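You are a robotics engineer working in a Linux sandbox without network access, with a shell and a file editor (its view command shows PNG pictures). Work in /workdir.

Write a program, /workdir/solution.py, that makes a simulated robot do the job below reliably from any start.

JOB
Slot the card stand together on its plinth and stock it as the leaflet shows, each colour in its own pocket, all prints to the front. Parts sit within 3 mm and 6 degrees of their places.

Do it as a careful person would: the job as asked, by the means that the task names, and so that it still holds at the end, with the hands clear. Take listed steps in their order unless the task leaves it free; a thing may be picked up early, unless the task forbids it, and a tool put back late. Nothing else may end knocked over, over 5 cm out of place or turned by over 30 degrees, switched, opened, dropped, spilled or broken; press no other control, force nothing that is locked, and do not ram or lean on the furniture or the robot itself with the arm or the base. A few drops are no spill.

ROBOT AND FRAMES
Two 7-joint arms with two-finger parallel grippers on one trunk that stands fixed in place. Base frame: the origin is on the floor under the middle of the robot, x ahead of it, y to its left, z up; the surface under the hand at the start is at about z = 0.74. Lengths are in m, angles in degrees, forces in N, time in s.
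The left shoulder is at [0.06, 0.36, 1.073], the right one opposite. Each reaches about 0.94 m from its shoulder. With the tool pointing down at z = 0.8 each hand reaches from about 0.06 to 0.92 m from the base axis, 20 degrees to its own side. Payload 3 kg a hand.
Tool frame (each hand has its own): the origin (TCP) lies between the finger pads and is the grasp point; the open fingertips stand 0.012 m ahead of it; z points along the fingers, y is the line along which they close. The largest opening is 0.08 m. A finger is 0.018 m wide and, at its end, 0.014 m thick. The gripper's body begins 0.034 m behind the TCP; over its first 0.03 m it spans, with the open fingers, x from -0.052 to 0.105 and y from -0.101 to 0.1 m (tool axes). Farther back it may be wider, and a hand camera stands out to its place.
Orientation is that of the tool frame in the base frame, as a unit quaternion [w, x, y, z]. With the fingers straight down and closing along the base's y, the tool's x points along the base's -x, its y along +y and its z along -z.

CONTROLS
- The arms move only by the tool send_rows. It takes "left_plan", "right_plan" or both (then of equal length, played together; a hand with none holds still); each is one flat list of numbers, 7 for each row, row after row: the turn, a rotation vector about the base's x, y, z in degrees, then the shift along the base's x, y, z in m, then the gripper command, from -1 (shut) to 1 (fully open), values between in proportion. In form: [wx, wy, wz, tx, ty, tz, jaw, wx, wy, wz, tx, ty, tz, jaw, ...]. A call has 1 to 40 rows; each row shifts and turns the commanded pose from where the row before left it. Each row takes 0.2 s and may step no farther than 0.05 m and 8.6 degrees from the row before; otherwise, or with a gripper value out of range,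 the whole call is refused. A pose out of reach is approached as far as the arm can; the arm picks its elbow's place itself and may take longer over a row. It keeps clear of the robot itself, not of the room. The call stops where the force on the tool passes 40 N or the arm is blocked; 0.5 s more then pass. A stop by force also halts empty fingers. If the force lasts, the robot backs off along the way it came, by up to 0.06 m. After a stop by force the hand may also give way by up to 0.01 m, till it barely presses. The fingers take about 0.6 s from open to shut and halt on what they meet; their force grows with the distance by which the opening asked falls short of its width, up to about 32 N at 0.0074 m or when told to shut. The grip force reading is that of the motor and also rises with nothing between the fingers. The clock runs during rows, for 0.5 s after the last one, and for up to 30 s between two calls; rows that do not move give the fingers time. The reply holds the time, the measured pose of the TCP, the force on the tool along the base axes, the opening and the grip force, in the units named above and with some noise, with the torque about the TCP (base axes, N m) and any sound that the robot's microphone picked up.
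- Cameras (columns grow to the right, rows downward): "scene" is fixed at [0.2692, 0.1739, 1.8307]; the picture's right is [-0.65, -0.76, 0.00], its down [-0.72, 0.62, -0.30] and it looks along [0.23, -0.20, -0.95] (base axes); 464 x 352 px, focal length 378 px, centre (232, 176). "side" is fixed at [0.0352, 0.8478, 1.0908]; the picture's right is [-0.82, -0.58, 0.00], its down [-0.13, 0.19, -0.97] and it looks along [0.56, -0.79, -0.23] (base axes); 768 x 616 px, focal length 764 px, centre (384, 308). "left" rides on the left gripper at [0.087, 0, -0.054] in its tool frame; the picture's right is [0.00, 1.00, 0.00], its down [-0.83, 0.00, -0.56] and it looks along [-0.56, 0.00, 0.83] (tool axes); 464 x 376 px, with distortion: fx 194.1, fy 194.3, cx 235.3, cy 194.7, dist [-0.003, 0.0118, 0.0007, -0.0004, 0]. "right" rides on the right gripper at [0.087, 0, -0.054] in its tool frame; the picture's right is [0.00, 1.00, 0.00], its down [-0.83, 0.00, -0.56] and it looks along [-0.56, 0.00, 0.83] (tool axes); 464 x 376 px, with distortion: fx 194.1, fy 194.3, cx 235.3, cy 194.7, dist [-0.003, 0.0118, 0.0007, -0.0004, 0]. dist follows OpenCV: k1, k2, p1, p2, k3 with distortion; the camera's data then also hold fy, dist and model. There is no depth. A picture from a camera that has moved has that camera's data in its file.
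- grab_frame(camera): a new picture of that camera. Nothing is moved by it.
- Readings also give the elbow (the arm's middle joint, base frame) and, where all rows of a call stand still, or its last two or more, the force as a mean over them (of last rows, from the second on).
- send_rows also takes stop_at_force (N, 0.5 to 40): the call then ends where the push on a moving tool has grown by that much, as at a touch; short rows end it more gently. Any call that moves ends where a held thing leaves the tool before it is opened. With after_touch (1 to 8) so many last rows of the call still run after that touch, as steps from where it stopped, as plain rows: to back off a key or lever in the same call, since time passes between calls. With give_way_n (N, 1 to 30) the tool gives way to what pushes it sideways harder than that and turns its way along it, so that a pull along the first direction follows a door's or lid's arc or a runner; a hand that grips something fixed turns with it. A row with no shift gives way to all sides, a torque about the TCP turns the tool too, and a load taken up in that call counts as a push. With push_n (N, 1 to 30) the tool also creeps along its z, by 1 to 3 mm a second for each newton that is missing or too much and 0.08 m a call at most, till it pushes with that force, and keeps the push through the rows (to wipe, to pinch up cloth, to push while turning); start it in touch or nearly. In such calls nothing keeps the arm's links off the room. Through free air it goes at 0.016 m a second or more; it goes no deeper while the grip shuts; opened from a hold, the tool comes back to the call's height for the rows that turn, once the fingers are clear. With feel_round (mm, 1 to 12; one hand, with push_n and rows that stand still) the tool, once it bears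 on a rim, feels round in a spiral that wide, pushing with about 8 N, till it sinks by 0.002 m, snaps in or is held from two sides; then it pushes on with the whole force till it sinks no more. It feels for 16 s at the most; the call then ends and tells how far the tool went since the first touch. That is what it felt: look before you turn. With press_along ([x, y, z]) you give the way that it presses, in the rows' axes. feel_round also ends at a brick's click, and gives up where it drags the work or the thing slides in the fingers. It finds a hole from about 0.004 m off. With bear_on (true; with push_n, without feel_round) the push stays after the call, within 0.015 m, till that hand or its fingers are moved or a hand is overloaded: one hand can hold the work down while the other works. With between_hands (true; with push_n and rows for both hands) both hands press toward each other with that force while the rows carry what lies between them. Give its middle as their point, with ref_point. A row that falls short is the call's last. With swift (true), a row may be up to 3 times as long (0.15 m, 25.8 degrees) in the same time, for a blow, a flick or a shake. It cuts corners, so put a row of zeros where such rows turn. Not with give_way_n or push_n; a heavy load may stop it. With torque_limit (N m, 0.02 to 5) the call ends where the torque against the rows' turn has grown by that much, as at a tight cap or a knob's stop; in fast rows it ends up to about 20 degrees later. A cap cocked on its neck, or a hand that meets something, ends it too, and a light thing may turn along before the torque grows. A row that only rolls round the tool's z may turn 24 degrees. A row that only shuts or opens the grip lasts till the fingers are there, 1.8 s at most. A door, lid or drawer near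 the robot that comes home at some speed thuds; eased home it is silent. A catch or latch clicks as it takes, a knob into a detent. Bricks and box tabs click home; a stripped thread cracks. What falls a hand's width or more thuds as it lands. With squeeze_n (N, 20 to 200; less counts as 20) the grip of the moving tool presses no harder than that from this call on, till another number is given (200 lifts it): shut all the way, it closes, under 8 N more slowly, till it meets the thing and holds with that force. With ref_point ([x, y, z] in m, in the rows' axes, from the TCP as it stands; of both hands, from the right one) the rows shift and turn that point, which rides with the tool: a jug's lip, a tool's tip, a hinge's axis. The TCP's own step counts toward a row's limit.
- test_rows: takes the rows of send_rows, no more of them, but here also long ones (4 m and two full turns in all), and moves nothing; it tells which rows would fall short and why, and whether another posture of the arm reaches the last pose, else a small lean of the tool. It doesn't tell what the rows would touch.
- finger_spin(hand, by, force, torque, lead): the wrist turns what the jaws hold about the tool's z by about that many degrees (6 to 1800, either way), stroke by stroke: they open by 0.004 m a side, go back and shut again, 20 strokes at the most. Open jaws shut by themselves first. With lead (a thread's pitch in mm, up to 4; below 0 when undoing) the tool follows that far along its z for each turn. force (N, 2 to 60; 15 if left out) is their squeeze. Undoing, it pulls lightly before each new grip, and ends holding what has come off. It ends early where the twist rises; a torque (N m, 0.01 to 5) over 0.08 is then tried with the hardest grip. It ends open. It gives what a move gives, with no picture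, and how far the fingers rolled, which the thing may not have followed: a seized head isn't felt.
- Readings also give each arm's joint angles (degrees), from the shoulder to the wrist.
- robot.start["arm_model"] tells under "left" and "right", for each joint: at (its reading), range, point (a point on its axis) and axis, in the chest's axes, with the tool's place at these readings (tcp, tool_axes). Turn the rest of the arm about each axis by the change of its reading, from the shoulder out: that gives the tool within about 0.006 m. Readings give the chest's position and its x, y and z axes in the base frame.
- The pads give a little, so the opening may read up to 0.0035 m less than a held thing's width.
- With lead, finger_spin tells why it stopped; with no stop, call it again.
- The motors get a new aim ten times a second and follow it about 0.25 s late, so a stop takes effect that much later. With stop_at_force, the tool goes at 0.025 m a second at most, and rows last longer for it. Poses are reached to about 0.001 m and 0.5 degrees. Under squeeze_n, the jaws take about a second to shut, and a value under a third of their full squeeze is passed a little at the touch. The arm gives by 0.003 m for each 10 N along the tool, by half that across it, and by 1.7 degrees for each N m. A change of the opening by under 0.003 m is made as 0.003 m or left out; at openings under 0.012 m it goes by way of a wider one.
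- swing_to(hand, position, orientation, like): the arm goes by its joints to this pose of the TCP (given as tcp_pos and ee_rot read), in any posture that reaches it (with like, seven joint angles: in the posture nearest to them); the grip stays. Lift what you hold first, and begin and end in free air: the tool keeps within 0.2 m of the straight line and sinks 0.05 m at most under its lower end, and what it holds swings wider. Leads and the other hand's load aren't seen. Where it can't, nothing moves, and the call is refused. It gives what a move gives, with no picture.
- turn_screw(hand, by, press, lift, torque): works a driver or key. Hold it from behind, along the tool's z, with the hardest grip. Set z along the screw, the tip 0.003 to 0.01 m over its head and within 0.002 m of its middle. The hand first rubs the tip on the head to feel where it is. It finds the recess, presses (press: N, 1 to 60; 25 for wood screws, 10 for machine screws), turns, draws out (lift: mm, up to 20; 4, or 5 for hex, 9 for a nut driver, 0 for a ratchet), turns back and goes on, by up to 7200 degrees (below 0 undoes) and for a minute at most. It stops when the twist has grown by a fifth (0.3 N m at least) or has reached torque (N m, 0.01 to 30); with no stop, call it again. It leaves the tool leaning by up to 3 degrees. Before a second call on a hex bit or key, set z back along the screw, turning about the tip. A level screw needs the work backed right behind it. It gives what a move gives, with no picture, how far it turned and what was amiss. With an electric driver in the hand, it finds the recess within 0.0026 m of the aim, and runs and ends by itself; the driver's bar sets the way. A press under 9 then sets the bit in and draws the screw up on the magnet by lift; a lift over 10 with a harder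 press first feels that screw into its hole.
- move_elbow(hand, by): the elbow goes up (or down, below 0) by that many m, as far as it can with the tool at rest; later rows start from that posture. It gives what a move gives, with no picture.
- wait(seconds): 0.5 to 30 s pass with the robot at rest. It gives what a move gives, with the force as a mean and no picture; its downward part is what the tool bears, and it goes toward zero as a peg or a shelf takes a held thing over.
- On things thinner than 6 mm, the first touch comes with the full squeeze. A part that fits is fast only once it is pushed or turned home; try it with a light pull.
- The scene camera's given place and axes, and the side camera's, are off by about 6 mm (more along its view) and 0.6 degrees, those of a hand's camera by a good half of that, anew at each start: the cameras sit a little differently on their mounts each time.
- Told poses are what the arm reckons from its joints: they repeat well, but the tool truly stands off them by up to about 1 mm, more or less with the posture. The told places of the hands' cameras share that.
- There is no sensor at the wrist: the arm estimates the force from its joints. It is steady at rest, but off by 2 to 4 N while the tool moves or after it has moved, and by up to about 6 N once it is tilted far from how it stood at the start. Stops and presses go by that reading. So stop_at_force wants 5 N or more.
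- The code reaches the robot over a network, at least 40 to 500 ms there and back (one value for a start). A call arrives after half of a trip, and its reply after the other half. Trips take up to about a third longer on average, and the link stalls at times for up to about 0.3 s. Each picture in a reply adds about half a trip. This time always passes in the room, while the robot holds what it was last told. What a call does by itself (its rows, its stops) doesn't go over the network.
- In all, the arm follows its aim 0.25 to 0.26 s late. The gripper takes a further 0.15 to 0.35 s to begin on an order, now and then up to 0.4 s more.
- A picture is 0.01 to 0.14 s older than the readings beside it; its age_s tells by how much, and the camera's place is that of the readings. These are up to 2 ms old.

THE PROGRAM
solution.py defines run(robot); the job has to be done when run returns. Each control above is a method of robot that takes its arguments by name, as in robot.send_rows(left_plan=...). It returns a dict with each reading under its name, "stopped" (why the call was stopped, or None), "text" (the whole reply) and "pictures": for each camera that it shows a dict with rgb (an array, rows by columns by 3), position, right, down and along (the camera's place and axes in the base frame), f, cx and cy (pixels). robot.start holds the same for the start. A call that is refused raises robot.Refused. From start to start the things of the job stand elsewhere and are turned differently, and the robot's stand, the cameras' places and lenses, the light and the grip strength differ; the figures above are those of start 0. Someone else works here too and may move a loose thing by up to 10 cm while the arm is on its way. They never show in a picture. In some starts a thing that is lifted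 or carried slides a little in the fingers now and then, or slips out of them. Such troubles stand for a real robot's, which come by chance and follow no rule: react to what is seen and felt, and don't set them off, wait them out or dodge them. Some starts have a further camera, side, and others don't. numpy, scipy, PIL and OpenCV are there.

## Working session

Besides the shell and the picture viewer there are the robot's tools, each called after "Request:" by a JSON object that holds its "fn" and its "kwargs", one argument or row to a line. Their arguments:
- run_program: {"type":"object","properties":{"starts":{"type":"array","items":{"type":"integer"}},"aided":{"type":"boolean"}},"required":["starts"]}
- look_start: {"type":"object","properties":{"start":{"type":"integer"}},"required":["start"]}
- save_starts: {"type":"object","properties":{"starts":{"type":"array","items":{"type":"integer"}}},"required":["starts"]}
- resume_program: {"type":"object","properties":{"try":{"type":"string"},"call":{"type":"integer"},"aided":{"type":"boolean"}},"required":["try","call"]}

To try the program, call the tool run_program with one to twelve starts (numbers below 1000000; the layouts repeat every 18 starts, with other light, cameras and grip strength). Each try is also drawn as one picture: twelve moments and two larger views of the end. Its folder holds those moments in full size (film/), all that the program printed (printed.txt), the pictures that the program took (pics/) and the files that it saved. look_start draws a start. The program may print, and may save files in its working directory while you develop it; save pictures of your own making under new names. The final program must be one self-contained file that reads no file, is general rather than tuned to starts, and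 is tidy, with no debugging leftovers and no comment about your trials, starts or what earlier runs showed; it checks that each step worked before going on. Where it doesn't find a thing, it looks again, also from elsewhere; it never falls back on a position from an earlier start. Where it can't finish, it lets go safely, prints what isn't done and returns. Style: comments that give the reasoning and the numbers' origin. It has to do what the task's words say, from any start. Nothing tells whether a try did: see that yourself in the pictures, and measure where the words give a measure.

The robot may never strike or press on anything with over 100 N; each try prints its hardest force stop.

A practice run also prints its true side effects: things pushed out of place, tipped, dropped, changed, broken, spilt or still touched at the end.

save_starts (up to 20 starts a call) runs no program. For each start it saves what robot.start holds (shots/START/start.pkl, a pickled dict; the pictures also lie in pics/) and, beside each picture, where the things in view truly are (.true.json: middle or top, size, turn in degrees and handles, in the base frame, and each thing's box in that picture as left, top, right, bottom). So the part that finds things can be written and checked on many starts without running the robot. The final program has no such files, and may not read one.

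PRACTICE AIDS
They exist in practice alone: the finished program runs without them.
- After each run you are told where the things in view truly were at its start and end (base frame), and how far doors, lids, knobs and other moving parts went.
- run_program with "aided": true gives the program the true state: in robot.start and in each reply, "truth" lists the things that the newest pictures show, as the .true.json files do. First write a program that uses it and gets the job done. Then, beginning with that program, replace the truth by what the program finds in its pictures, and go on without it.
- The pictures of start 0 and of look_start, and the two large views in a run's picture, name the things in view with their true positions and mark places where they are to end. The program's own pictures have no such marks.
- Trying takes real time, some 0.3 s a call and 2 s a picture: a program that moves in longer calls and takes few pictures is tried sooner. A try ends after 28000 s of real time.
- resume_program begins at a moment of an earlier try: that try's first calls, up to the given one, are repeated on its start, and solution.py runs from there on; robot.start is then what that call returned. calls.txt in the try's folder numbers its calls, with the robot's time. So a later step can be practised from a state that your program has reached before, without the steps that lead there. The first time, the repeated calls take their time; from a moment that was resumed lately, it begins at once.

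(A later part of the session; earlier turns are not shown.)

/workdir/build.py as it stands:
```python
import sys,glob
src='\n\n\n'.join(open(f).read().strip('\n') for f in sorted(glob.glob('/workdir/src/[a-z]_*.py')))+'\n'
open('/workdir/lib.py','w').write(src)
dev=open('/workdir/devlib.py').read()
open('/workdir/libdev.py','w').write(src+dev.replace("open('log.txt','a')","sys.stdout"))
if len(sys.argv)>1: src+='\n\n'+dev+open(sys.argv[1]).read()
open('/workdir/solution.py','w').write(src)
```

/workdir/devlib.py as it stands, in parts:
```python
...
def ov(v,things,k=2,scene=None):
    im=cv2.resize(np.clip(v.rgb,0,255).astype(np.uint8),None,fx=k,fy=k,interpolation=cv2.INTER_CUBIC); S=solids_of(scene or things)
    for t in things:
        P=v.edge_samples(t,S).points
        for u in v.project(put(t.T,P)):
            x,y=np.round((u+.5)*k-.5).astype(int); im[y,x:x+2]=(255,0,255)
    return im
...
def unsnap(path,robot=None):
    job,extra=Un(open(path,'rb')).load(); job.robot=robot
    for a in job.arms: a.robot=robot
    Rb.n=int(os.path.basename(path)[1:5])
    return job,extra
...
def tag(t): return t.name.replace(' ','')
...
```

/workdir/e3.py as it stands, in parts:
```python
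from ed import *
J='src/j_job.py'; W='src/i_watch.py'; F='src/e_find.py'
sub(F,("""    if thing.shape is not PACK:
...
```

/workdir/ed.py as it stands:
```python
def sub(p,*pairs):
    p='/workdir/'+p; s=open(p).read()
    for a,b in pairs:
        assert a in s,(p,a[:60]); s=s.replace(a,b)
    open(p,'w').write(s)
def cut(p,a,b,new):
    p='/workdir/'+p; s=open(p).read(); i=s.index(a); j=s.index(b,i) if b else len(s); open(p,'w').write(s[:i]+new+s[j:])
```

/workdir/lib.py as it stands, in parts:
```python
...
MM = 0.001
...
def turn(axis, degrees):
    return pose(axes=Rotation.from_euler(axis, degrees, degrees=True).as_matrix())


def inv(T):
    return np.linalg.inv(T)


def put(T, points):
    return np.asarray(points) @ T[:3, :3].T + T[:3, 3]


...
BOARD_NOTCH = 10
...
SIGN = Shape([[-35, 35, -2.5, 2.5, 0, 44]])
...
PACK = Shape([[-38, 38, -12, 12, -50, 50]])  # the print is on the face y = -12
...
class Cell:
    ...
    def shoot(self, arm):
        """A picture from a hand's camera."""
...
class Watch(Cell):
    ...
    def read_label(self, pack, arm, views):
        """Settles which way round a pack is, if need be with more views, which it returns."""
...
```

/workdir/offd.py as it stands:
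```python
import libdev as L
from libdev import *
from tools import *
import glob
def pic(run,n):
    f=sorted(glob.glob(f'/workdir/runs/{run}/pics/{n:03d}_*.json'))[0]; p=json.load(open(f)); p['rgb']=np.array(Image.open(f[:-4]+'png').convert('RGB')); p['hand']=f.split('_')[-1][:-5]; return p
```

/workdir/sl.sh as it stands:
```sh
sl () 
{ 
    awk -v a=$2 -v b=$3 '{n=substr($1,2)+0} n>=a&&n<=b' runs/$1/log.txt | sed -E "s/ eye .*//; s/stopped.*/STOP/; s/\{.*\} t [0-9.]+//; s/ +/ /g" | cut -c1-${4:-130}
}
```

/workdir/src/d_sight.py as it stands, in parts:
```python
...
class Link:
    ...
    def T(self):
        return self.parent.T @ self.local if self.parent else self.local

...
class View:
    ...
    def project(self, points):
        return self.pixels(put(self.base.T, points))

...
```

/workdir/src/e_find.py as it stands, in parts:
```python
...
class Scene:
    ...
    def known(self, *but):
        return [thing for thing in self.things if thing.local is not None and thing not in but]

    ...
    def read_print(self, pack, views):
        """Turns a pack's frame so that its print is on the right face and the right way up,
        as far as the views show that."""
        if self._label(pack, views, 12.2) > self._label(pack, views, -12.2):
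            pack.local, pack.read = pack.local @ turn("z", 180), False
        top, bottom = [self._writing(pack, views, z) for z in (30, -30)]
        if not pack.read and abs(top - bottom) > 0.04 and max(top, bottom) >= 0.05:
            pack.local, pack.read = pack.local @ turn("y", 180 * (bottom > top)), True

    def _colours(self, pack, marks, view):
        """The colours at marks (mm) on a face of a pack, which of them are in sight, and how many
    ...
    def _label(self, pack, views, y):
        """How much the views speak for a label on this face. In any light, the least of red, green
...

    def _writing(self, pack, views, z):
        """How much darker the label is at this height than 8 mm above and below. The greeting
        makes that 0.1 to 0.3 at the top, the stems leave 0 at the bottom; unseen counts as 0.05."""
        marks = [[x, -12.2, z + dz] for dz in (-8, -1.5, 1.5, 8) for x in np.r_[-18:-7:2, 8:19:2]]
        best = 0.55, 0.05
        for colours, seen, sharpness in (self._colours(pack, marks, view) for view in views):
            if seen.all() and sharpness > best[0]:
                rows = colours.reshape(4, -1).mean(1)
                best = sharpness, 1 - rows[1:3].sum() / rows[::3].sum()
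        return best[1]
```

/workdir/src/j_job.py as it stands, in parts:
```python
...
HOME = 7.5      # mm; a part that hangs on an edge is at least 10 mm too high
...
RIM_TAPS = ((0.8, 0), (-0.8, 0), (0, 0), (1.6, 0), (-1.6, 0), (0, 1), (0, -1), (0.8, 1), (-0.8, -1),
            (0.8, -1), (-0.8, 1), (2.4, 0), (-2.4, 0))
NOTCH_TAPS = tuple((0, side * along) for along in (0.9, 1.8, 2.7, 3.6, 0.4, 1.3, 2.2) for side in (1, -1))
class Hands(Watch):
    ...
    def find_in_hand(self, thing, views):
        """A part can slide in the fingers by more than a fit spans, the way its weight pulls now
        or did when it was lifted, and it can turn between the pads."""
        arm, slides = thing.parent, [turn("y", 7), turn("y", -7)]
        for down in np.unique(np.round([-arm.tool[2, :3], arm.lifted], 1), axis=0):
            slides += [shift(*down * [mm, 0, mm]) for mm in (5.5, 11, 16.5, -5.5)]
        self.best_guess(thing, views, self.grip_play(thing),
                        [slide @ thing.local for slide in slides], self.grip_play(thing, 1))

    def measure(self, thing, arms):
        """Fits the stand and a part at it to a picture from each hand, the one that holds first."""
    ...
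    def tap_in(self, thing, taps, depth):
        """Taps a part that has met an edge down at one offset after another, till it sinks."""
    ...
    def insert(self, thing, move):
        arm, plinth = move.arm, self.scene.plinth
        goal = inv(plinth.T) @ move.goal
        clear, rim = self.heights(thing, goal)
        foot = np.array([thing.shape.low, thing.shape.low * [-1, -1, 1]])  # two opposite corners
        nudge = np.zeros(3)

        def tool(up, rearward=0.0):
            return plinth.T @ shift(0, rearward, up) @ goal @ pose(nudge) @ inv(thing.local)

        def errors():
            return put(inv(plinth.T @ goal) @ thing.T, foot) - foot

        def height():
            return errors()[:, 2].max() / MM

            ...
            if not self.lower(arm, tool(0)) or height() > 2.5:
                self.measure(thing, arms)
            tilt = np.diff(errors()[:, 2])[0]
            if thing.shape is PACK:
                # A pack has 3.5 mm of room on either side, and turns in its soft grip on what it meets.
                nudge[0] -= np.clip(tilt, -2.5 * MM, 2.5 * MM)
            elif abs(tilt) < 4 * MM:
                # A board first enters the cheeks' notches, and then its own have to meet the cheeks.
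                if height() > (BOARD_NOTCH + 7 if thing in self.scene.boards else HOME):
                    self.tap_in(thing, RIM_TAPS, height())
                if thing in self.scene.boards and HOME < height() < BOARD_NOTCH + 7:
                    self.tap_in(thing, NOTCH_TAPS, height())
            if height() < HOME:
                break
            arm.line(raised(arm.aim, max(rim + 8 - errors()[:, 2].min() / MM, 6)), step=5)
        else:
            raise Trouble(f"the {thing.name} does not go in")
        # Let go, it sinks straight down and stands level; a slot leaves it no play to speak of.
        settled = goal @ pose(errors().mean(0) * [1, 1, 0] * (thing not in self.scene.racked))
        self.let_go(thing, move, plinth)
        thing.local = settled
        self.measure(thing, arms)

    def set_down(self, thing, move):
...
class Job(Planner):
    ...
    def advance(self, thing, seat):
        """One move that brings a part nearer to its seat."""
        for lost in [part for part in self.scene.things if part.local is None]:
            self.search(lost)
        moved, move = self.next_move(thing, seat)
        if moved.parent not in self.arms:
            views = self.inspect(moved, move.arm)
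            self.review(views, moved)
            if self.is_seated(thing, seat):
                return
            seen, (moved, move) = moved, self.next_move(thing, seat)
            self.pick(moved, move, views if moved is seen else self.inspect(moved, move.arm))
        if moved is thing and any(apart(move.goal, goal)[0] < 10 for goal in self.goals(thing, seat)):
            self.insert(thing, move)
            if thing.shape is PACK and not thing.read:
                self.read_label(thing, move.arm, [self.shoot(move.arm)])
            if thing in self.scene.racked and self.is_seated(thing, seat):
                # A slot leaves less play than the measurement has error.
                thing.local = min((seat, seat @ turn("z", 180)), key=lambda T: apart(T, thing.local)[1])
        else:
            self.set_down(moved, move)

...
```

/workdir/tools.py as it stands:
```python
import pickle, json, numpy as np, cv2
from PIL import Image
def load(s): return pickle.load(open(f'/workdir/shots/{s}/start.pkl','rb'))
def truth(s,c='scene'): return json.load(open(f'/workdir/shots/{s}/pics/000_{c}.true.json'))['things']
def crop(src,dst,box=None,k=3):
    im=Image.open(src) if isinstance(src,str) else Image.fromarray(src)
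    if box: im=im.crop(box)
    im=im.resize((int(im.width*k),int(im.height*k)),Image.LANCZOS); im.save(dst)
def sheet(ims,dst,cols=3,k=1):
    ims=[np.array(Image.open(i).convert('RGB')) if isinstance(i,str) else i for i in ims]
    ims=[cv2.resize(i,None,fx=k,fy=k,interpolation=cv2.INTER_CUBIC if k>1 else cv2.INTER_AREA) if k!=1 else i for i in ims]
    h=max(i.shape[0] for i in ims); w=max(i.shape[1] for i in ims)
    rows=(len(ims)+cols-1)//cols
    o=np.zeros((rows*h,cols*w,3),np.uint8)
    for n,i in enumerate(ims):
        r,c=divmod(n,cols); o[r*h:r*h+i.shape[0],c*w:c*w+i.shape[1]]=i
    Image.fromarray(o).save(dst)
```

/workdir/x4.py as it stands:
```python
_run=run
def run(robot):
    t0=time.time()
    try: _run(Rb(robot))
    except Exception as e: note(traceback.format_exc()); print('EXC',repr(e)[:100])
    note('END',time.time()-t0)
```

```bash
cd /workdir && python build.py x4.py && cat > t23.py <<'E'
from offd import *
import sys
L.note=lambda *a:None
out=[]
for f in sorted(glob.glob('runs/02[0-3]_*/s*_[im]_*pack.pkl')):
    try: J,V=unsnap(f)
    except Exception as e: continue
    S=J.scene; t=[x for x in S.packs if tag(x)==f.split('_')[-1][:-4]][0]
    for i,v in enumerate(V):
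        v.cast=np.median(v.mount.casts,0)
        for z in (30,-30):
            marks = [[x, -12.2, z + dz] for dz in (-8, -1.5, 1.5, 8) for x in np.r_[-18:-7:2, 8:19:2]]
            c,seen,sh=S._colours(t,marks,v)
            if seen.all() and sh>0:
                rows=c.reshape(4,-1).mean(1); P=put(t.T,np.array(marks)*MM); at=v.project(P)
                out.append((f,i,t.read,z,sh,np.linalg.norm(at[0]-at[-12])/16,1-rows[1:3].sum()/rows[::3].sum()))
    a,b=S._label(t,V,12.2),S._label(t,V,-12.2)
    if a>b or (a==b==0): print(f,'flip' if a>b else 'none',round(a,3),round(b,3))
for z in (30,-30):
  for key in (4,5):
    for lo,hi in ((0,.3),(.3,.45),(.45,.55),(.55,.7),(.7,.85),(.85,3)):
        a=np.array([r[6] for r in out if r[2] and r[3]==z and lo<=r[key]<hi])
        if len(a): print(z,key,lo,len(a),np.round(np.sort(a)[np.linspace(0,len(a)-1,min(len(a),9)).astype(int)],2))
print([(r[0],r[3],round(r[4],2),round(r[6],2)) for r in out if r[2] and r[4]>.45 and (r[6]<.05)==(r[3]==30)])
E
python t23.py
```

```text
runs/022_start20/s0430_m_pinkpack.pkl none 0 0
runs/022_start20/s0460_m_yellowpack.pkl none 0 0
runs/022_start20/s0464_m_yellowpack.pkl none 0 0
runs/022_start20/s0471_m_yellowpack.pkl none 0 0
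runs/022_start20/s0477_m_yellowpack.pkl none 0 0
runs/022_start20/s0562_m_redpack.pkl none 0 0
runs/022_start20/s0568_m_redpack.pkl none 0 0
runs/022_start20/s0598_m_purplepack.pkl none 0 0
runs/022_start20/s0604_m_purplepack.pkl none 0 0
runs/022_start22/s0532_m_bluepack.pkl none 0 0
runs/022_start22/s0538_m_bluepack.pkl none 0 0
runs/022_start22/s0710_m_greenpack.pkl none 0 0
runs/022_start22/s0714_m_greenpack.pkl none 0 0
runs/022_start22/s0720_m_greenpack.pkl none 0 0
runs/022_start22/s0764_m_purplepack.pkl none 0 0
runs/022_start22/s0768_m_purplepack.pkl none 0 0
runs/022_start22/s0774_m_purplepack.pkl none 0 0
runs/022_start34/s0467_m_pinkpack.pkl none 0 0
runs/022_start34/s0473_m_pinkpack.pkl none 0 0
runs/022_start34/s0537_m_bluepack.pkl none 0 0
runs/022_start34/s0543_m_bluepack.pkl none 0 0
runs/022_start34/s0601_m_greenpack.pkl none 0 0
runs/022_start34/s0605_m_greenpack.pkl none 0 0
runs/022_start34/s0611_m_greenpack.pkl none 0 0
runs/022_start41/s0651_m_pinkpack.pkl none 0 0
runs/022_start41/s0655_m_pinkpack.pkl none 0 0
runs/022_start41/s0661_m_pinkpack.pkl none 0 0
runs/022_start41/s0686_m_redpack.pkl none 0 0
runs/022_start41/s0690_m_redpack.pkl none 0 0
runs/022_start41/s0696_m_redpack.pkl none 0 0
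runs/022_start41/s0760_m_greenpack.pkl none 0 0
runs/022_start41/s0766_m_greenpack.pkl none 0 0
runs/022_start41/s0790_m_purplepack.pkl none 0 0
runs/022_start41/s0794_m_purplepack.pkl none 0 0
runs/022_start41/s0800_m_purplepack.pkl none 0 0
runs/023_start36/s0421_m_pinkpack.pkl none 0 0
runs/023_start36/s0425_m_pinkpack.pkl none 0 0
runs/023_start36/s0431_m_pinkpack.pkl none 0 0
runs/023_start36/s0490_m_redpack.pkl none 0 0
runs/023_start36/s0494_m_redpack.pkl none 0 0
runs/023_start36/s0500_m_redpack.pkl none 0 0
runs/023_start36/s0527_m_bluepack.pkl none 0 0
runs/023_start36/s0531_m_bluepack.pkl none 0 0
runs/023_start36/s0537_m_bluepack.pkl none 0 0
runs/023_start36/s0564_m_greenpack.pkl none 0 0
runs/023_start36/s0570_m_greenpack.pkl none 0 0
runs/023_start36/s0598_m_purplepack.pkl none 0 0
runs/023_start36/s0602_m_purplepack.pkl none 0 0
runs/023_start36/s0608_m_purplepack.pkl none 0 0
runs/023_start38/s0413_m_pinkpack.pkl none 0 0
runs/023_start38/s0417_m_pinkpack.pkl none 0 0
runs/023_start38/s0423_m_pinkpack.pkl none 0 0
runs/023_start38/s0453_m_yellowpack.pkl none 0 0
runs/023_start38/s0459_m_yellowpack.pkl none 0 0
runs/023_start38/s0547_m_redpack.pkl none 0 0
runs/023_start38/s0553_m_redpack.pkl none 0 0
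runs/023_start38/s0585_m_purplepack.pkl none 0 0
runs/023_start40/s0605_i_yellowpack.pkl flip 0 -0.302
runs/023_start40/s0682_m_bluepack.pkl none 0 0
runs/023_start40/s0688_m_bluepack.pkl none 0 0
runs/023_start45/s0447_m_yellowpack.pkl none 0 0
runs/023_start45/s0451_m_yellowpack.pkl none 0 0
runs/023_start45/s0457_m_yellowpack.pkl none 0 0
runs/023_start45/s0487_m_pinkpack.pkl none 0 0
runs/023_start45/s0493_m_pinkpack.pkl none 0 0
runs/023_start45/s0544_m_bluepack.pkl none 0 0
runs/023_start45/s0550_m_bluepack.pkl none 0 0
runs/023_start45/s0607_m_purplepack.pkl none 0 0
runs/023_start45/s0611_m_purplepack.pkl none 0 0
runs/023_start45/s0617_m_purplepack.pkl none 0 0
runs/023_start46/s0542_m_bluepack.pkl none 0 0
runs/023_start46/s0546_m_bluepack.pkl none 0 0
runs/023_start46/s0552_m_bluepack.pkl none 0 0
runs/023_start46/s0669_m_greenpack.pkl none 0 0
runs/023_start46/s0696_m_purplepack.pkl none 0 0
runs/023_start46/s0700_m_purplepack.pkl none 0 0
runs/023_start46/s0706_m_purplepack.pkl none 0 0
runs/023_start48/s0519_m_pinkpack.pkl none 0 0
runs/023_start48/s0526_i_yellowpack.pkl flip 0 -0.078
runs/023_start48/s0543_m_yellowpack.pkl flip 0 -0.02
runs/023_start48/s0547_m_yellowpack.pkl flip 0 -0.016
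runs/023_start48/s0553_m_yellowpack.pkl flip 0 -0.014
runs/023_start48/s0583_m_redpack.pkl none 0 0
runs/023_start48/s0625_m_bluepack.pkl none 0 0
runs/023_start48/s0649_m_greenpack.pkl none 0 0
runs/023_start48/s0653_m_greenpack.pkl none 0 0
runs/023_start48/s0659_m_greenpack.pkl none 0 0
30 4 0 15 [-0.08 -0.01 -0.01 -0.    0.    0.01  0.02  0.03  0.08]
30 4 0.3 31 [-0.06 -0.01  0.    0.01  0.02  0.03  0.04  0.07  0.12]
30 4 0.45 9 [0.04 0.06 0.06 0.08 0.1  0.13 0.14 0.17 0.18]
30 4 0.55 17 [0.02 0.06 0.08 0.08 0.08 0.1  0.12 0.14 0.24]
30 4 0.7 16 [0.05 0.07 0.1  0.11 0.16 0.19 0.24 0.29 0.32]
30 4 0.85 59 [-0.07  0.05  0.07  0.09  0.12  0.15  0.24  0.27  0.31]
30 5 0 4 [0.   0.01 0.01 0.03]
30 5 0.3 8 [-0.01 -0.    0.    0.02  0.03  0.04  0.05  0.08]
30 5 0.45 13 [-0.02 -0.    0.01  0.02  0.04  0.05  0.11  0.19  0.24]
30 5 0.55 26 [-0.06  0.04  0.06  0.06  0.08  0.1   0.11  0.13  0.28]
30 5 0.7 29 [-0.08 -0.01  0.01  0.02  0.03  0.08  0.12  0.14  0.31]
30 5 0.85 67 [-0.07  0.05  0.07  0.09  0.12  0.15  0.24  0.27  0.32]
-30 4 0 54 [-0.16 -0.12 -0.07 -0.05 -0.03 -0.02 -0.01  0.    0.08]
-30 4 0.3 48 [-0.21 -0.17 -0.08 -0.05 -0.03 -0.02 -0.01  0.    0.13]
-30 4 0.45 15 [-0.21 -0.04 -0.03 -0.01 -0.01 -0.01 -0.   -0.    0.3 ]
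-30 4 0.55 18 [-0.05 -0.03 -0.03 -0.02 -0.01 -0.01 -0.01 -0.    0.  ]
-30 4 0.7 20 [-0.04 -0.02 -0.01 -0.01 -0.   -0.    0.    0.01  0.01]
-30 4 0.85 33 [-0.02 -0.01 -0.01 -0.01 -0.01 -0.   -0.    0.    0.  ]
-30 5 0 15 [-0.12 -0.11 -0.02 -0.01 -0.01 -0.01 -0.    0.    0.3 ]
-30 5 0.3 28 [-0.08 -0.05 -0.04 -0.02 -0.02 -0.02 -0.01  0.    0.03]
-30 5 0.45 25 [-0.16 -0.05 -0.03 -0.01 -0.01 -0.   -0.    0.01  0.08]
-30 5 0.55 27 [-0.16 -0.13 -0.08 -0.07 -0.03 -0.02 -0.    0.01  0.13]
-30 5 0.7 41 [-0.07 -0.03 -0.02 -0.01 -0.01 -0.01 -0.    0.    0.01]
-30 5 0.85 52 [-0.21 -0.17 -0.09 -0.05 -0.02 -0.01 -0.   -0.    0.  ]
[('runs/022_start22/s0428_m_pinkpack.pkl', -30, np.float64(0.46), np.float64(0.3)), ('runs/022_start22/s0728_i_purplepack.pkl', 30, np.float64(0.89), np.float64(0.01)), ('runs/022_start39/s0065_i_yellowpack.pkl', 30, np.float64(0.89), np.float64(0.02)), ('runs/023_start38/s0497_m_bluepack.pkl', 30, np.float64(0.5), np.float64(0.04)), ('runs/023_start38/s0617_m_greenpack.pkl', -30, np.float64(0.46), np.float64(0.13)), ('runs/023_start40/s0747_i_greenpack.pkl', 30, np.float64(1.09), np.float64(-0.07)), ('runs/023_start40/s0810_i_purplepack.pkl', 30, np.float64(0.89), np.float64(0.03)), ('runs/023_start45/s0559_i_redpack.pkl', 30, np.float64(1.3), np.float64(0.04)), ('runs/023_start48/s0526_i_yellowpack.pkl', 30, np.float64(1.02), np.float64(0.0)), ('runs/023_start48/s0563_i_redpack.pkl', 30, np.float64(1.2), np.float64(0.04)), ('runs/023_start48/s0589_m_redpack.pkl', 30, np.float64(0.58), np.float64(0.02))]
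```

```bash
cd /workdir && cat > t26.py <<'E'
from offd import *
L.note=lambda *a:None
ims=[]
for f in ['022_start22/s0728_i_purplepack','022_start39/s0065_i_yellowpack','023_start40/s0747_i_greenpack','023_start40/s0810_i_purplepack','023_start45/s0559_i_redpack','023_start48/s0563_i_redpack','023_start40/s0605_i_yellowpack']:
    J,V=unsnap('runs/'+f+'.pkl'); S=J.scene; t=[x for x in S.packs if tag(x)==f.split('_')[-1]][0]
    xs,zs=np.meshgrid(np.arange(-38,38,.5),np.arange(50,-50,-.5)); P=np.stack([xs,0*xs-12.2,zs],-1)*MM
    col=[]
    for v in V:
        if put(inv(t.T),v.eye)[1]<-.03: col.append((put(inv(t.T),v.eye)[1]/np.linalg.norm(put(inv(t.T),v.eye)),cv2.remap(v.rgb,np.float32(v.project(put(t.T,P))),None,cv2.INTER_CUBIC)))
    im=min(col,key=lambda c:c[0])[1].clip(0,255).astype(np.uint8); im[[40,160],:10]=(255,0,255); ims.append(im); print(f,t.read,t.T[2,:3].round(1),[round(c[0],2) for c in col])
cv2.imwrite('v/a.png',np.hstack(ims)[...,::-1])
E
python t26.py
```

```text
022_start22/s0728_i_purplepack True [-0. -1.  0.] [np.float64(-0.82), np.float64(-0.82)]
022_start39/s0065_i_yellowpack True [ 0.1 -1.   0.1] [np.float64(-0.9), np.float64(-0.85)]
023_start40/s0747_i_greenpack True [0. 0. 1.] [np.float64(-0.69)]
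023_start40/s0810_i_purplepack True [-0. -1. -0.] [np.float64(-0.8), np.float64(-0.81)]
023_start45/s0559_i_redpack True [-0.  0.  1.] [np.float64(-0.45), np.float64(-0.81)]
023_start48/s0563_i_redpack True [0. 0. 1.] [np.float64(-0.78)]
023_start40/s0605_i_yellowpack False [ 1. -0.  0.] [np.float64(-0.75), np.float64(-0.77), np.float64(-0.77)]
```

View /workdir/v/a.png

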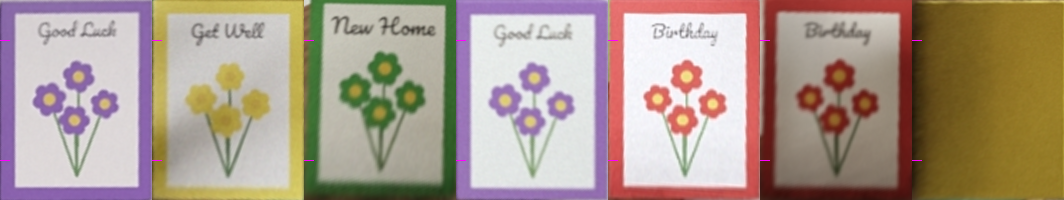

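```bash
cd /workdir && cat > t23.py <<'E'
from offd import *
import sys
L.note=lambda *a:None
var={'a':((25.5,40.5),(32.5,35),np.r_[-18:-8:1.5,9:19:1.5]),'b':((25,27),(32.5,35),np.r_[-18:-8:1.5,9:19:1.5]),'c':((26,40),(32.5,34.5),np.r_[-16:-7:1.5,8:17:1.5])}
out=[]
for f in sorted(glob.glob('runs/02[0-3]_*/s*_[im]_*pack.pkl')):
    if '48/s05' in f and 'yellow' in f: continue
    try: J,V=unsnap(f)
    except Exception as e: continue
    S=J.scene; t=[x for x in S.packs if tag(x)==f.split('_')[-1][:-4]][0]
    if not t.read: continue
    for i,v in enumerate(V):
        v.cast=np.median(v.mount.casts,0)
        for name,(ref,txt,xs) in var.items():
          for s in (1,-1):
            marks = [[x, -12.2, s*z] for z in (ref[0],*txt,ref[1]) for x in xs]
            c,seen,sh=S._colours(t,marks,v)
            if seen.all() and sh>0:
                rows=c.reshape(4,-1).mean(1)
                out.append((f,name,s,sh,1-rows[1:3].sum()/rows[::3].sum()))
for name in var:
  for s in (1,-1):
    for lo,hi in ((.3,.45),(.45,.55),(.55,.7),(.7,.85),(.85,3)):
        a=np.array([r[4] for r in out if r[1]==name and r[2]==s and lo<=r[3]<hi])
        if len(a): print(name,s,lo,len(a),np.round(np.sort(a)[np.linspace(0,len(a)-1,min(len(a),9)).astype(int)],2))
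E
python t23.py
```

```text
a 1 0.3 28 [-0.04 -0.01  0.    0.03  0.04  0.05  0.11  0.13  0.19]
a 1 0.45 11 [-0.1   0.08  0.08  0.08  0.11  0.12  0.12  0.12  0.21]
a 1 0.55 15 [0.08 0.09 0.13 0.16 0.16 0.16 0.17 0.2  0.21]
a 1 0.7 17 [0.08 0.1  0.14 0.15 0.17 0.17 0.18 0.19 0.24]
a 1 0.85 60 [0.08 0.14 0.16 0.17 0.2  0.21 0.25 0.26 0.32]
a -1 0.3 42 [-0.23 -0.2  -0.13 -0.07 -0.05 -0.04 -0.03 -0.    0.19]
a -1 0.45 15 [-0.08 -0.08 -0.04 -0.01 -0.01 -0.   -0.    0.    0.41]
a -1 0.55 18 [-0.05 -0.04 -0.03 -0.03 -0.02 -0.    0.    0.01  0.01]
a -1 0.7 22 [-0.12 -0.02 -0.01 -0.01 -0.   -0.    0.    0.01  0.02]
a -1 0.85 28 [-0.01 -0.01 -0.01 -0.   -0.   -0.    0.    0.    0.01]
b 1 0.3 30 [-0.12 -0.03  0.01  0.02  0.07  0.08  0.1   0.12  0.2 ]
b 1 0.45 9 [-0.1   0.05  0.06  0.07  0.07  0.1   0.11  0.15  0.17]
b 1 0.55 17 [0.03 0.09 0.12 0.13 0.15 0.16 0.17 0.2  0.21]
b 1 0.7 16 [0.05 0.1  0.12 0.14 0.16 0.17 0.18 0.23 0.24]
b 1 0.85 58 [0.   0.13 0.16 0.17 0.19 0.2  0.23 0.25 0.28]
b -1 0.3 46 [-0.25 -0.01  0.01  0.02  0.02  0.04  0.05  0.07  0.18]
b -1 0.45 18 [-0.11 -0.   -0.    0.01  0.03  0.04  0.08  0.11  0.43]
b -1 0.55 18 [-0.    0.    0.02  0.02  0.03  0.04  0.06  0.06  0.15]
b -1 0.7 19 [-0.    0.01  0.01  0.03  0.03  0.03  0.04  0.04  0.14]
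b -1 0.85 33 [-0.05 -0.   -0.    0.    0.02  0.03  0.04  0.04  0.09]
c 1 0.3 29 [-0.04 -0.    0.    0.02  0.05  0.08  0.12  0.13  0.2 ]
c 1 0.45 10 [-0.09  0.07  0.07  0.1   0.11  0.11  0.13  0.13  0.22]
c 1 0.55 15 [0.1  0.11 0.14 0.16 0.17 0.17 0.21 0.22 0.23]
c 1 0.7 17 [0.07 0.11 0.14 0.17 0.17 0.18 0.2  0.24 0.27]
c 1 0.85 60 [0.04 0.14 0.17 0.21 0.22 0.25 0.28 0.3  0.39]
c -1 0.3 43 [-0.23 -0.21 -0.12 -0.08 -0.04 -0.03 -0.02 -0.    0.17]
c -1 0.45 15 [-0.07 -0.05 -0.03 -0.01 -0.01 -0.   -0.    0.    0.38]
c -1 0.55 18 [-0.04 -0.03 -0.03 -0.02 -0.02 -0.01  0.    0.    0.01]
c -1 0.7 22 [-0.09 -0.01 -0.01 -0.01 -0.   -0.   -0.    0.01  0.02]
c -1 0.85 28 [-0.02 -0.01 -0.   -0.   -0.   -0.    0.    0.    0.01]
```

```bash
cd /workdir && python - <<'E'
from ed import *
sub('src/e_find.py',
('''        top, bottom = [self._writing(pack, views, z) for z in (30, -30)]
        if not pack.read and abs(top - bottom) > 0.04 and max(top, bottom) >= 0.05:
''','''        top, bottom = [self._writing(pack, views, end) for end in (1, -1)]
        if not pack.read and abs(top - bottom) > 0.028 and max(top, bottom) >= 0.05:
'''),
('''    def _writing(self, pack, views, z):
        """How much darker the label is at this height than 8 mm above and below. The greeting
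        makes that 0.1 to 0.3 at the top, the stems leave 0 at the bottom; unseen counts as 0.05."""
        marks = [[x, -12.2, z + dz] for dz in (-8, -1.5, 1.5, 8) for x in np.r_[-18:-7:2, 8:19:2]]
''','''    def _writing(self, pack, views, end):
        """How much darker the label is 34 mm from its middle than just above and below. The greeting
        makes that 0.08 to 0.3 at the top; beside the stems it is 0.02 at most. Unseen counts as 0.05."""
        marks = [[x, -12.2, end * z] for z in (25.5, 32.5, 35, 40.5) for x in np.r_[-18:-8:1.5, 9:19:1.5]]
'''))
sub('src/j_job.py',
('''        arm, slides = thing.parent, [turn("y", 7), turn("y", -7)]
''','''        # The sign's foot alone would show a turn, and the dark slot under it looks the same.
        arm, slides = thing.parent, [turn("y", 7), turn("y", -7)] * (thing.shape is not SIGN)
'''),
('''        nudge = np.zeros(3)
''','''        nudge, home = np.zeros(3), HOME
'''),
('''                if height() > (BOARD_NOTCH + 7 if thing in self.scene.boards else HOME):
                    self.tap_in(thing, RIM_TAPS, height())
                if thing in self.scene.boards and HOME < height() < BOARD_NOTCH + 7:
                    self.tap_in(thing, NOTCH_TAPS, height())
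            if height() < HOME:
''','''                stages = [(RIM_TAPS, home, np.inf)]
                if thing in self.scene.boards:
                    stages = [(RIM_TAPS, BOARD_NOTCH + 7, np.inf), (NOTCH_TAPS, home, BOARD_NOTCH + 7)]
                for taps, low, high in stages:
                    if low < height() < high:
                        # Once it has hung, it must come clearly lower than that to count as home.
                        home = min(home, height() - 3)
                        self.tap_in(thing, taps, height())
            if height() < home:
'''),
('''        thing.local = settled
        self.measure(thing, arms)
''','''        thing.local = settled
        return self.measure(thing, arms)
'''),
('''            self.insert(thing, move)
            if thing.shape is PACK and not thing.read:
                self.read_label(thing, move.arm, [self.shoot(move.arm)])
''','''            views = self.insert(thing, move)
            if thing.shape is PACK:
                self.read_label(thing, move.arm, views)
'''))
E
python build.py x4.py; cat x4.py; grep -n "" runs/023_start43/log.txt | grep -vE " (send_|swing) " | sed -E 's/^[0-9]+://' | awk '{n=substr($1,2)+0} n>=150 && n<=330' | cut -c1-210 | head -120
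```

```text
_run=run
def run(robot):
    t0=time.time()
    try: _run(Rb(robot))
    except Exception as e: note(traceback.format_exc()); print('EXC',repr(e)[:100])
    note('END',time.time()-t0)
[151]     fit 2 plinth:0.91/353 board 1:0.99/156 cheek 1:0.92/192 cheek 2:0.88/136 | plinth[-0.31 -0.06  0.2  -0.   -0.01 -0.02] board 1[-0.03  0.25 -0.01 -0.04 -0.04 -0.24] Link[ 0.15 -0.06  0.69 -0.01 -0.03  
[151]    REL board 1 [-0.03  0.25 -0.01 -0.04 -0.04 -0.24] eye [-53.08 245.47 276.87]
[151] ADVANCE board 2
[151]   inspect board 2 left
[155]     fit 1 board 2:0.93/125 | board 2[-0.17 -0.01 -0.08 -0.07  0.    0.15]
[155]   pick board 2 left cost 1.5 w 5 open 23 at [ 0.  0. 77.] dir [ 0.  0. -1.] lean [-0.  0. -1.]
[157]     fit 1 board 2:1.00/128 | board 2[-0.   -0.11 -0.03  0.04 -0.11 -0.06]
[157]     fit 2 board 2:0.97/253 | board 2[-0.01 -0.07 -0.21  0.07  0.05 -0.06]
[162]   heights (np.int64(61), np.int64(25))
[168]     fit 1 plinth:0.92/183 board 1:0.99/126 cheek 1:0.89/56 cheek 2:0.95/84 | plinth[ 0.08 -0.07 -0.75 -0.12 -0.02 -0.08]
[175]     fit 2 plinth:0.93/290 board 2:0.98/166 board 1:0.96/164 cheek 1:0.92/108 cheek 2:0.87/177 | plinth[ 0.03 -0.45 -0.85 -0.01  0.   -0.03] board 2[ 0.64 -0.41  0.   -0.11 -0.4  -0.02] Link[-0.2   0.41 -0
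[175]    REL board 2 [ 1.09  0.27 76.85 -0.22 -0.56  0.1 ] eye [ 91.09 150.17 242.41]
[179]     fit 2 plinth:0.90/324 board 2:0.92/118 board 1:0.95/151 cheek 1:0.95/106 cheek 2:0.93/182 | plinth[-0.16 -0.14  0.22 -0.02  0.01 -0.02] board 2[-0.25  0.1  -0.    0.06 -0.02  0.  ] Link[-0.37  0.09  0
[179]    REL board 2 [ 0.24 -0.89 33.22 -0.03 -0.09  0.12] eye [ 91.41 151.06 243.37]
[185]     fit 2 plinth:0.88/299 board 2:0.88/161 board 1:0.93/134 cheek 1:0.95/96 cheek 2:0.91/183 | plinth[ 0.01  0.4  -0.22 -0.03 -0.01  0.  ] board 2[ 0.    0.59  0.    0.1  -1.08  0.05] Link[-0.69 -0.62 -0.
[185]    REL board 2 [ 0.    0.59  0.    0.1  -1.08  0.05] eye [ 91.32 151.   242.63]
[185] ADVANCE board 3
[185]   inspect board 3 left
[190]     fit 1 board 3:0.92/139 | board 3[ 0.14 -0.08 -0.07  0.14  0.06  0.03]
[190]   pick board 3 left cost 1.2 w 5 open 15 at [ 0.  0. 77.] dir [ 0.  0. -1.] lean [ 0.  0. -1.]
[193]     fit 1 board 3:1.00/128 | board 3[ 0.    0.19 -0.05 -0.07 -0.06  0.03]
[193]     fit 2 board 3:0.96/267 | board 3[ 0.05  0.05  0.32 -0.15 -0.04  0.03]
[198]   heights (np.int64(61), np.int64(24))
[201] TROUBLE in insert : stopped in row 3 (left hand): the held thing left the tool
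[201] RECOVER
[203] ADVANCE board 3
[203]   SEARCH board 3
[211]     fit 3 board 3:0.87/145 | board 3[-0.77 -1.25  3.51  0.13  0.66 -0.05]
[211]    FIND board 3 True (array([482.28, 313.23, 791.45]), array([-0.  , -0.27,  0.96]))
[211]   inspect board 3 left
[215]     fit 2 board 3:0.98/248 | board 3[ 0.39  0.2  -0.17  0.29 -0.11  0.14]
[215]     fit 2 shelf 1:0.82/17 | shelf 1[ 0.22  0.17  1.66 -0.1  -0.05  0.24]
[215]     fit 2 shelf 2:1.00/11 | shelf 2[ 0.1  -0.43 -0.42 -0.16  0.68 -0.14]
[215]     fit 2 pink pack:1.00/3 | pink pack[-0.01 -0.15  0.35  0.16  0.22  0.1 ]
[215]     fit 2 yellow pack:1.00/7 | yellow pack[-0.02  0.18  0.15 -0.13 -0.16  0.14]
[215]     fit 2 green pack:1.00/8 | green pack[0.01 0.22 0.33 0.09 0.09 1.81]
[215]     fit 2 blue pack:1.00/9 | blue pack[ 0.05  0.25  0.93 -0.38 -0.25  0.54]
[215]     fit 2 purple pack:1.00/8 | purple pack[0.05 0.29 0.93 0.   0.05 0.4 ]
[215]   pick board 3 left cost 1.7 w 5 open 23 at [ 0.  0. 84.] dir [ 0.  0. -1.] lean [-0.26 -0.06 -0.96]
[217]     fit 1 board 3:1.00/55 | board 3[ 0.    0.58  0.03 -0.89  0.   -0.08]
[217]     fit 3 board 3:0.98/249 | board 3[ 0.  0. -0.  0.  0. -0.]
[221] TROUBLE in pick : the fingers missed the board 3
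[221] RECOVER
[221] ADVANCE board 3
[221]   inspect board 3 left
[226]     fit 2 board 3:0.17/187 | board 3[ 0.22 -2.1  -0.94 -1.38 -0.87 -2.05]
[226]   SEARCH board 3
[232]     fit 3 board 3:0.95/263 | board 3[ 0.23  1.73  0.23  0.38  0.21 -0.91]
[232]    FIND board 3 True (array([463.57, 297.8 , 810.79]), array([-0.  ,  0.71,  0.71]))
[236]     fit 2 board 3:0.88/250 | board 3[-0.35  0.26 -0.21  0.09  0.15  0.08]
[236]     fit 2 shelf 1:1.00/12 | shelf 1[-0.27  0.14 -1.02 -0.03 -0.43 -0.58]
[236]     fit 2 shelf 2:1.00/2 | shelf 2[-0.03 -0.45 -0.3   0.14 -0.33  0.52]
[236]     fit 2 pink pack:0.33/3 | pink pack[-0.02 -0.21 -0.   -0.1   0.01 -0.14]
[236]     fit 2 yellow pack:1.00/1 | yellow pack[-0.02 -0.12  0.   -0.09  0.01  0.07]
[236]     fit 2 green pack:0.95/22 | green pack[-0.01 -0.11 -0.27 -0.48 -0.14 -0.02]
[236]     fit 2 blue pack:0.88/16 | blue pack[ 0.06  0.39  0.03 -0.55 -0.09 -0.51]
[236]     fit 2 purple pack:1.00/16 | purple pack[ 0.14  0.18  0.09 -0.19 -0.34 -0.06]
[236]   pick board 3 left cost 1.4 w 5 open 23 at [ 0.  0. 77.] dir [-0.  0. -1.] lean [ 0.47  0.53 -0.71]
[239]     fit 1 board 3:0.13/127 | board 3[-0.    0.05  0.07 -0.08  0.06 -0.62]
[239]     fit 3 board 3:0.64/375 | board 3[-0.01  0.04  0.01 -0.01  0.   -0.03]
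[243] TROUBLE in pick : the fingers missed the board 3
[243] RECOVER
[243] ADVANCE board 3
[243]   inspect board 3 left
[250]     fit 2 board 3:0.14/292 | board 3[-0.97  0.42 -0.09  1.71  1.54 -0.09]
[250]   SEARCH board 3
[257]     fit 3 board 3:0.90/217 | board 3[ 0.02 -4.6  -0.58 -0.51 -0.5   2.96]
[257]    FIND board 3 True (array([453.48, 298.23, 766.54]), array([-0.  , -1.  ,  0.01]))
[262]     fit 2 board 3:0.99/235 | board 3[ 0.02 -0.62  0.31 -0.85  0.03 -0.16]
[262] TROUBLE in next_move : there is no way to grasp the board 3
[262] RECOVER
[262] ADVANCE board 3
[262] TROUBLE in next_move : there is no way to grasp the board 3
[262] RECOVER
[262] ADVANCE board 3
[262] TROUBLE in next_move : there is no way to grasp the board 3
[262] RECOVER
[262] ADVANCE board 3
[262] TROUBLE in next_move : there is no way to grasp the board 3
[262] RECOVER
[262] ADVANCE board 3
[262] TROUBLE in next_move : there is no way to grasp the board 3
[262] RECOVER
[262] ADVANCE board 3
[262] TROUBLE in next_move : there is no way to grasp the board 3
[262] RECOVER
[262] ADVANCE board 3
[262] TROUBLE in next_move : there is no way to grasp the board 3
[262] RECOVER
[263] END 944.7440724372864
```

```bash
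cd /workdir && . ./sl.sh; sl 023_start43 197 262 200 | grep -v " fit " | head -70; cat > t27.py <<'E'
from offd import *
L.note=lambda *a:None
rows=[]
for f in ['s0215_i_board3','s0226_i_board3','s0236_i_board3','s0262_i_board3']:
    g=glob.glob(f'runs/023_start43/{f}*')
    if not g: continue
    J,V=unsnap(g[0]); S=J.scene; t=S.boards[2]
    rows.append(np.hstack([ov(v,[t,S.rack,*[x for x in S.racked if x.parent is S.rack]],1,S.known()) for v in V[:2]]))
cv2.imwrite('v/a.png',np.vstack(rows)[...,::-1])
E
python t27.py
```

```text
[197] send_ l 1 [445.6 325.1 825.5] F [-0.3, 1.1, 0.8] gap 4.7 
[198] send_ l 5 t 359.8 [445.4 325.1 866.1] F [-1.3, 1.0, -0.2] gap 5.0 
[198] heights (np.int64(61), np.int64(24))
[199] swing r 0 t 362.1 [ 526.4 -531.7 1020.6] F [0.6, -1.0, -0.9] gap 79.6 
[200] swing r 0 t 364.3 [ 228.9 -722.4 1100.2] F [1.4, -0.5, 0.6] gap 79.6 
[201] send_ l 3 t 366.1 [445.4 325.1 955.8] F [-1.8, 0.0, 0.5] gap 0.0 STOP
[201] TROUBLE in insert : STOP
[201] RECOVER
[202] send_ l 1 t 367.5 [445.5 325. 955.9] F [-1.6, -0.1, 0.5] gap 15.1 
[203] send_ l 4 t 369.1 [ 444.9 324.9 1005.5] F [-1.2, 1.5, -1.5] gap 15.1 
[203] ADVANCE board 3
[203] SEARCH board 3
[204] swing l 0 t 372.1 [ 450.7 293.8 1002.6] F [-0.2, 1.0, 1.8] gap 15.1 
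[205] send_ l 1 t 373.8 [ 450.7 293.7 1002.7] F [-0.2, 1.3, 1.9] gap 79.6 
[207] swing l 0 t 377.0 [402.9 86.6 903.4] F [0.1, 3.8, 3.8] gap 79.6 
[209] send_ l 2 t 380.5 [403.4 85.6 957.7] F [-0.4, 4.9, 2.1] gap 79.6 
[210] swing l 0 t 384.7 [577.5 373.1 952.6] F [-2.3, -1.1, 0.6] gap 79.6 
[211] FIND board 3 True (array([482.28, 313.23, 791.45]), array([-0. , -0.27, 0.96]))
[211] inspect board 3 left
[212] swing l 0 t 390.8 [439.5 344. 910.2] F [-1.4, -1.5, -1.6] gap 79.6 
[214] swing l 0 t 397.7 [491.3 316. 927. ] F [-0.3, -0.4, 0.7] gap 79.6 
[215] pick board 3 left cost 1.7 w 5 open 23 at [ 0. 0. 84.] dir [ 0. 0. -1.] lean [-0.26 -0.06 -0.96]
[216] swing l 0 t 406.0 [507.2 318.9 882.6] F [-1.2, 0.2, 0.3] gap 79.6 
[218] send_ l 1 t 409.0 [507.2 318.8 882.6] F [-1.0, 0.1, 0.2] gap 22.7 
[219] send_ l 1 t 410.1 [503.1 317.7 868.2] F [-2.3, -0.7, 1.6] gap 22.7 
[220] send_ l 8 [492.6 315.1 829.9] F [-1.5, -0.5, 0.4] gap 22.7 
[221] send_ l 1 [492.7 315.1 830.4] F [-3.3, 0.4, 1.9] gap 12.2 
[221] TROUBLE in pick : the fingers missed the board 3
[221] RECOVER
[221] ADVANCE board 3
[221] inspect board 3 left
[222] swing l 0 t 422.4 [468.4 319.4 924.3] F [-1.5, 0.6, -5.3] gap 11.2 
[223] send_ l 1 t 424.7 [468.3 319.6 924.2] F [-2.4, -1.4, -1.0] gap 79.9 
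[225] swing l 0 t 429.3 [408.1 170.8 884.4] F [-2.0, 3.4, 2.0] gap 79.9 
[226] SEARCH board 3
[227] swing l 0 t 432.0 [384.8 143.8 926. ] F [-2.6, 2.9, 0.3] gap 79.9 
[229] swing l 0 t 435.4 [ 477.7 338.8 1004.4] F [-2.2, 0.5, -0.7] gap 79.9 
[231] swing l 0 t 439.6 [615.3 360.8 952.7] F [-0.6, 0.5, 0.0] gap 79.9 
[232] FIND board 3 True (array([463.57, 297.8 , 810.79]), array([-0. , 0.71, 0.71]))
[233] swing l 0 t 444.3 [484.4 304.6 943.5] F [-0.6, -1.4, 0.1] gap 79.9 
[235] swing l 0 t 449.2 [513.1 251.5 927.5] F [-1.7, 2.0, 1.7] gap 79.9 
[236] pick board 3 left cost 1.4 w 5 open 23 at [ 0. 0. 77.] dir [-0. 0. -1.] lean [ 0.47 0.53 -0.71]
[237] swing l 0 t 455.6 [421.7 251.6 897.6] F [-1.9, 2.1, 1.7] gap 79.9 
[238] send_ l 1 t 456.6 [422. 251.6 872.9] F [-0.9, 3.5, 1.7] gap 79.9 
[240] send_ l 1 t 459.6 [422. 251.6 872.9] F [-0.8, 3.7, 1.5] gap 22.7 
[241] send_ l 1 t 460.7 [429.5 259.8 862.8] F [0.7, 2.5, 1.5] gap 22.7 
[242] send_ l 9 [448.1 281. 833.9] F [-1.3, 2.0, 2.1] gap 22.7 
[243] send_ l 1 [448. 280.8 834. ] F [-1.2, 2.2, 2.4] gap 0.0 
[243] TROUBLE in pick : the fingers missed the board 3
[243] RECOVER
[243] ADVANCE board 3
[243] inspect board 3 left
[244] send_ l 2 t 467.8 [447.6 280.6 888.4] F [-1.3, 4.0, 1.4] gap 0.0 
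[245] swing l 0 t 471.1 [486.5 182.1 913.9] F [-1.9, 1.9, 0.7] gap 0.0 
[246] send_ l 1 t 472.8 [486.5 182.1 914.1] F [-2.0, 1.8, 0.8] gap 79.6 
[248] swing l 0 t 476.6 [580.7 385.4 873. ] F [-1.8, -1.6, -0.8] gap 79.6 
[249] send_ l 1 t 477.7 [581.3 385.3 848.7] F [-0.8, -1.3, -0.3] gap 79.6 
[250] SEARCH board 3
[251] send_ l 2 t 481.4 [580.6 385.4 903.6] F [-2.2, -2.5, -1.5] gap 79.6 
[252] swing l 0 t 482.6 [613. 423.2 925.7] F [-2.4, -1.7, -1.2] gap 79.6 
[254] swing l 0 t 486.0 [497.2 105.8 926.6] F [-0.2, 2.5, 3.3] gap 79.6 
[256] swing l 0 t 489.4 [ 438.8 306.9 1003.5] F [-2.2, -0.3, 0.2] gap 79.6 
[257] FIND board 3 True (array([453.48, 298.23, 766.54]), array([-0. , -1. , 0.01]))
[258] swing l 0 t 494.0 [466.6 259.7 890. ] F [-1.2, 1.4, 2.2] gap 79.6 
[260] swing l 0 t 497.6 [573.4 251.9 856.4] F [-0.1, 2.0, 1.1] gap 79.6 
[261] send_ l 1 t 498.6 [573. 252.1 831.7] F [-1.0, 1.4, 3.1] gap 79.6 
[262] TROUBLE in next_move : there is no way to grasp the board 3
[262] RECOVER
[262] ADVANCE board 3
[262] TROUBLE in next_move : there is no way to grasp the board 3
```

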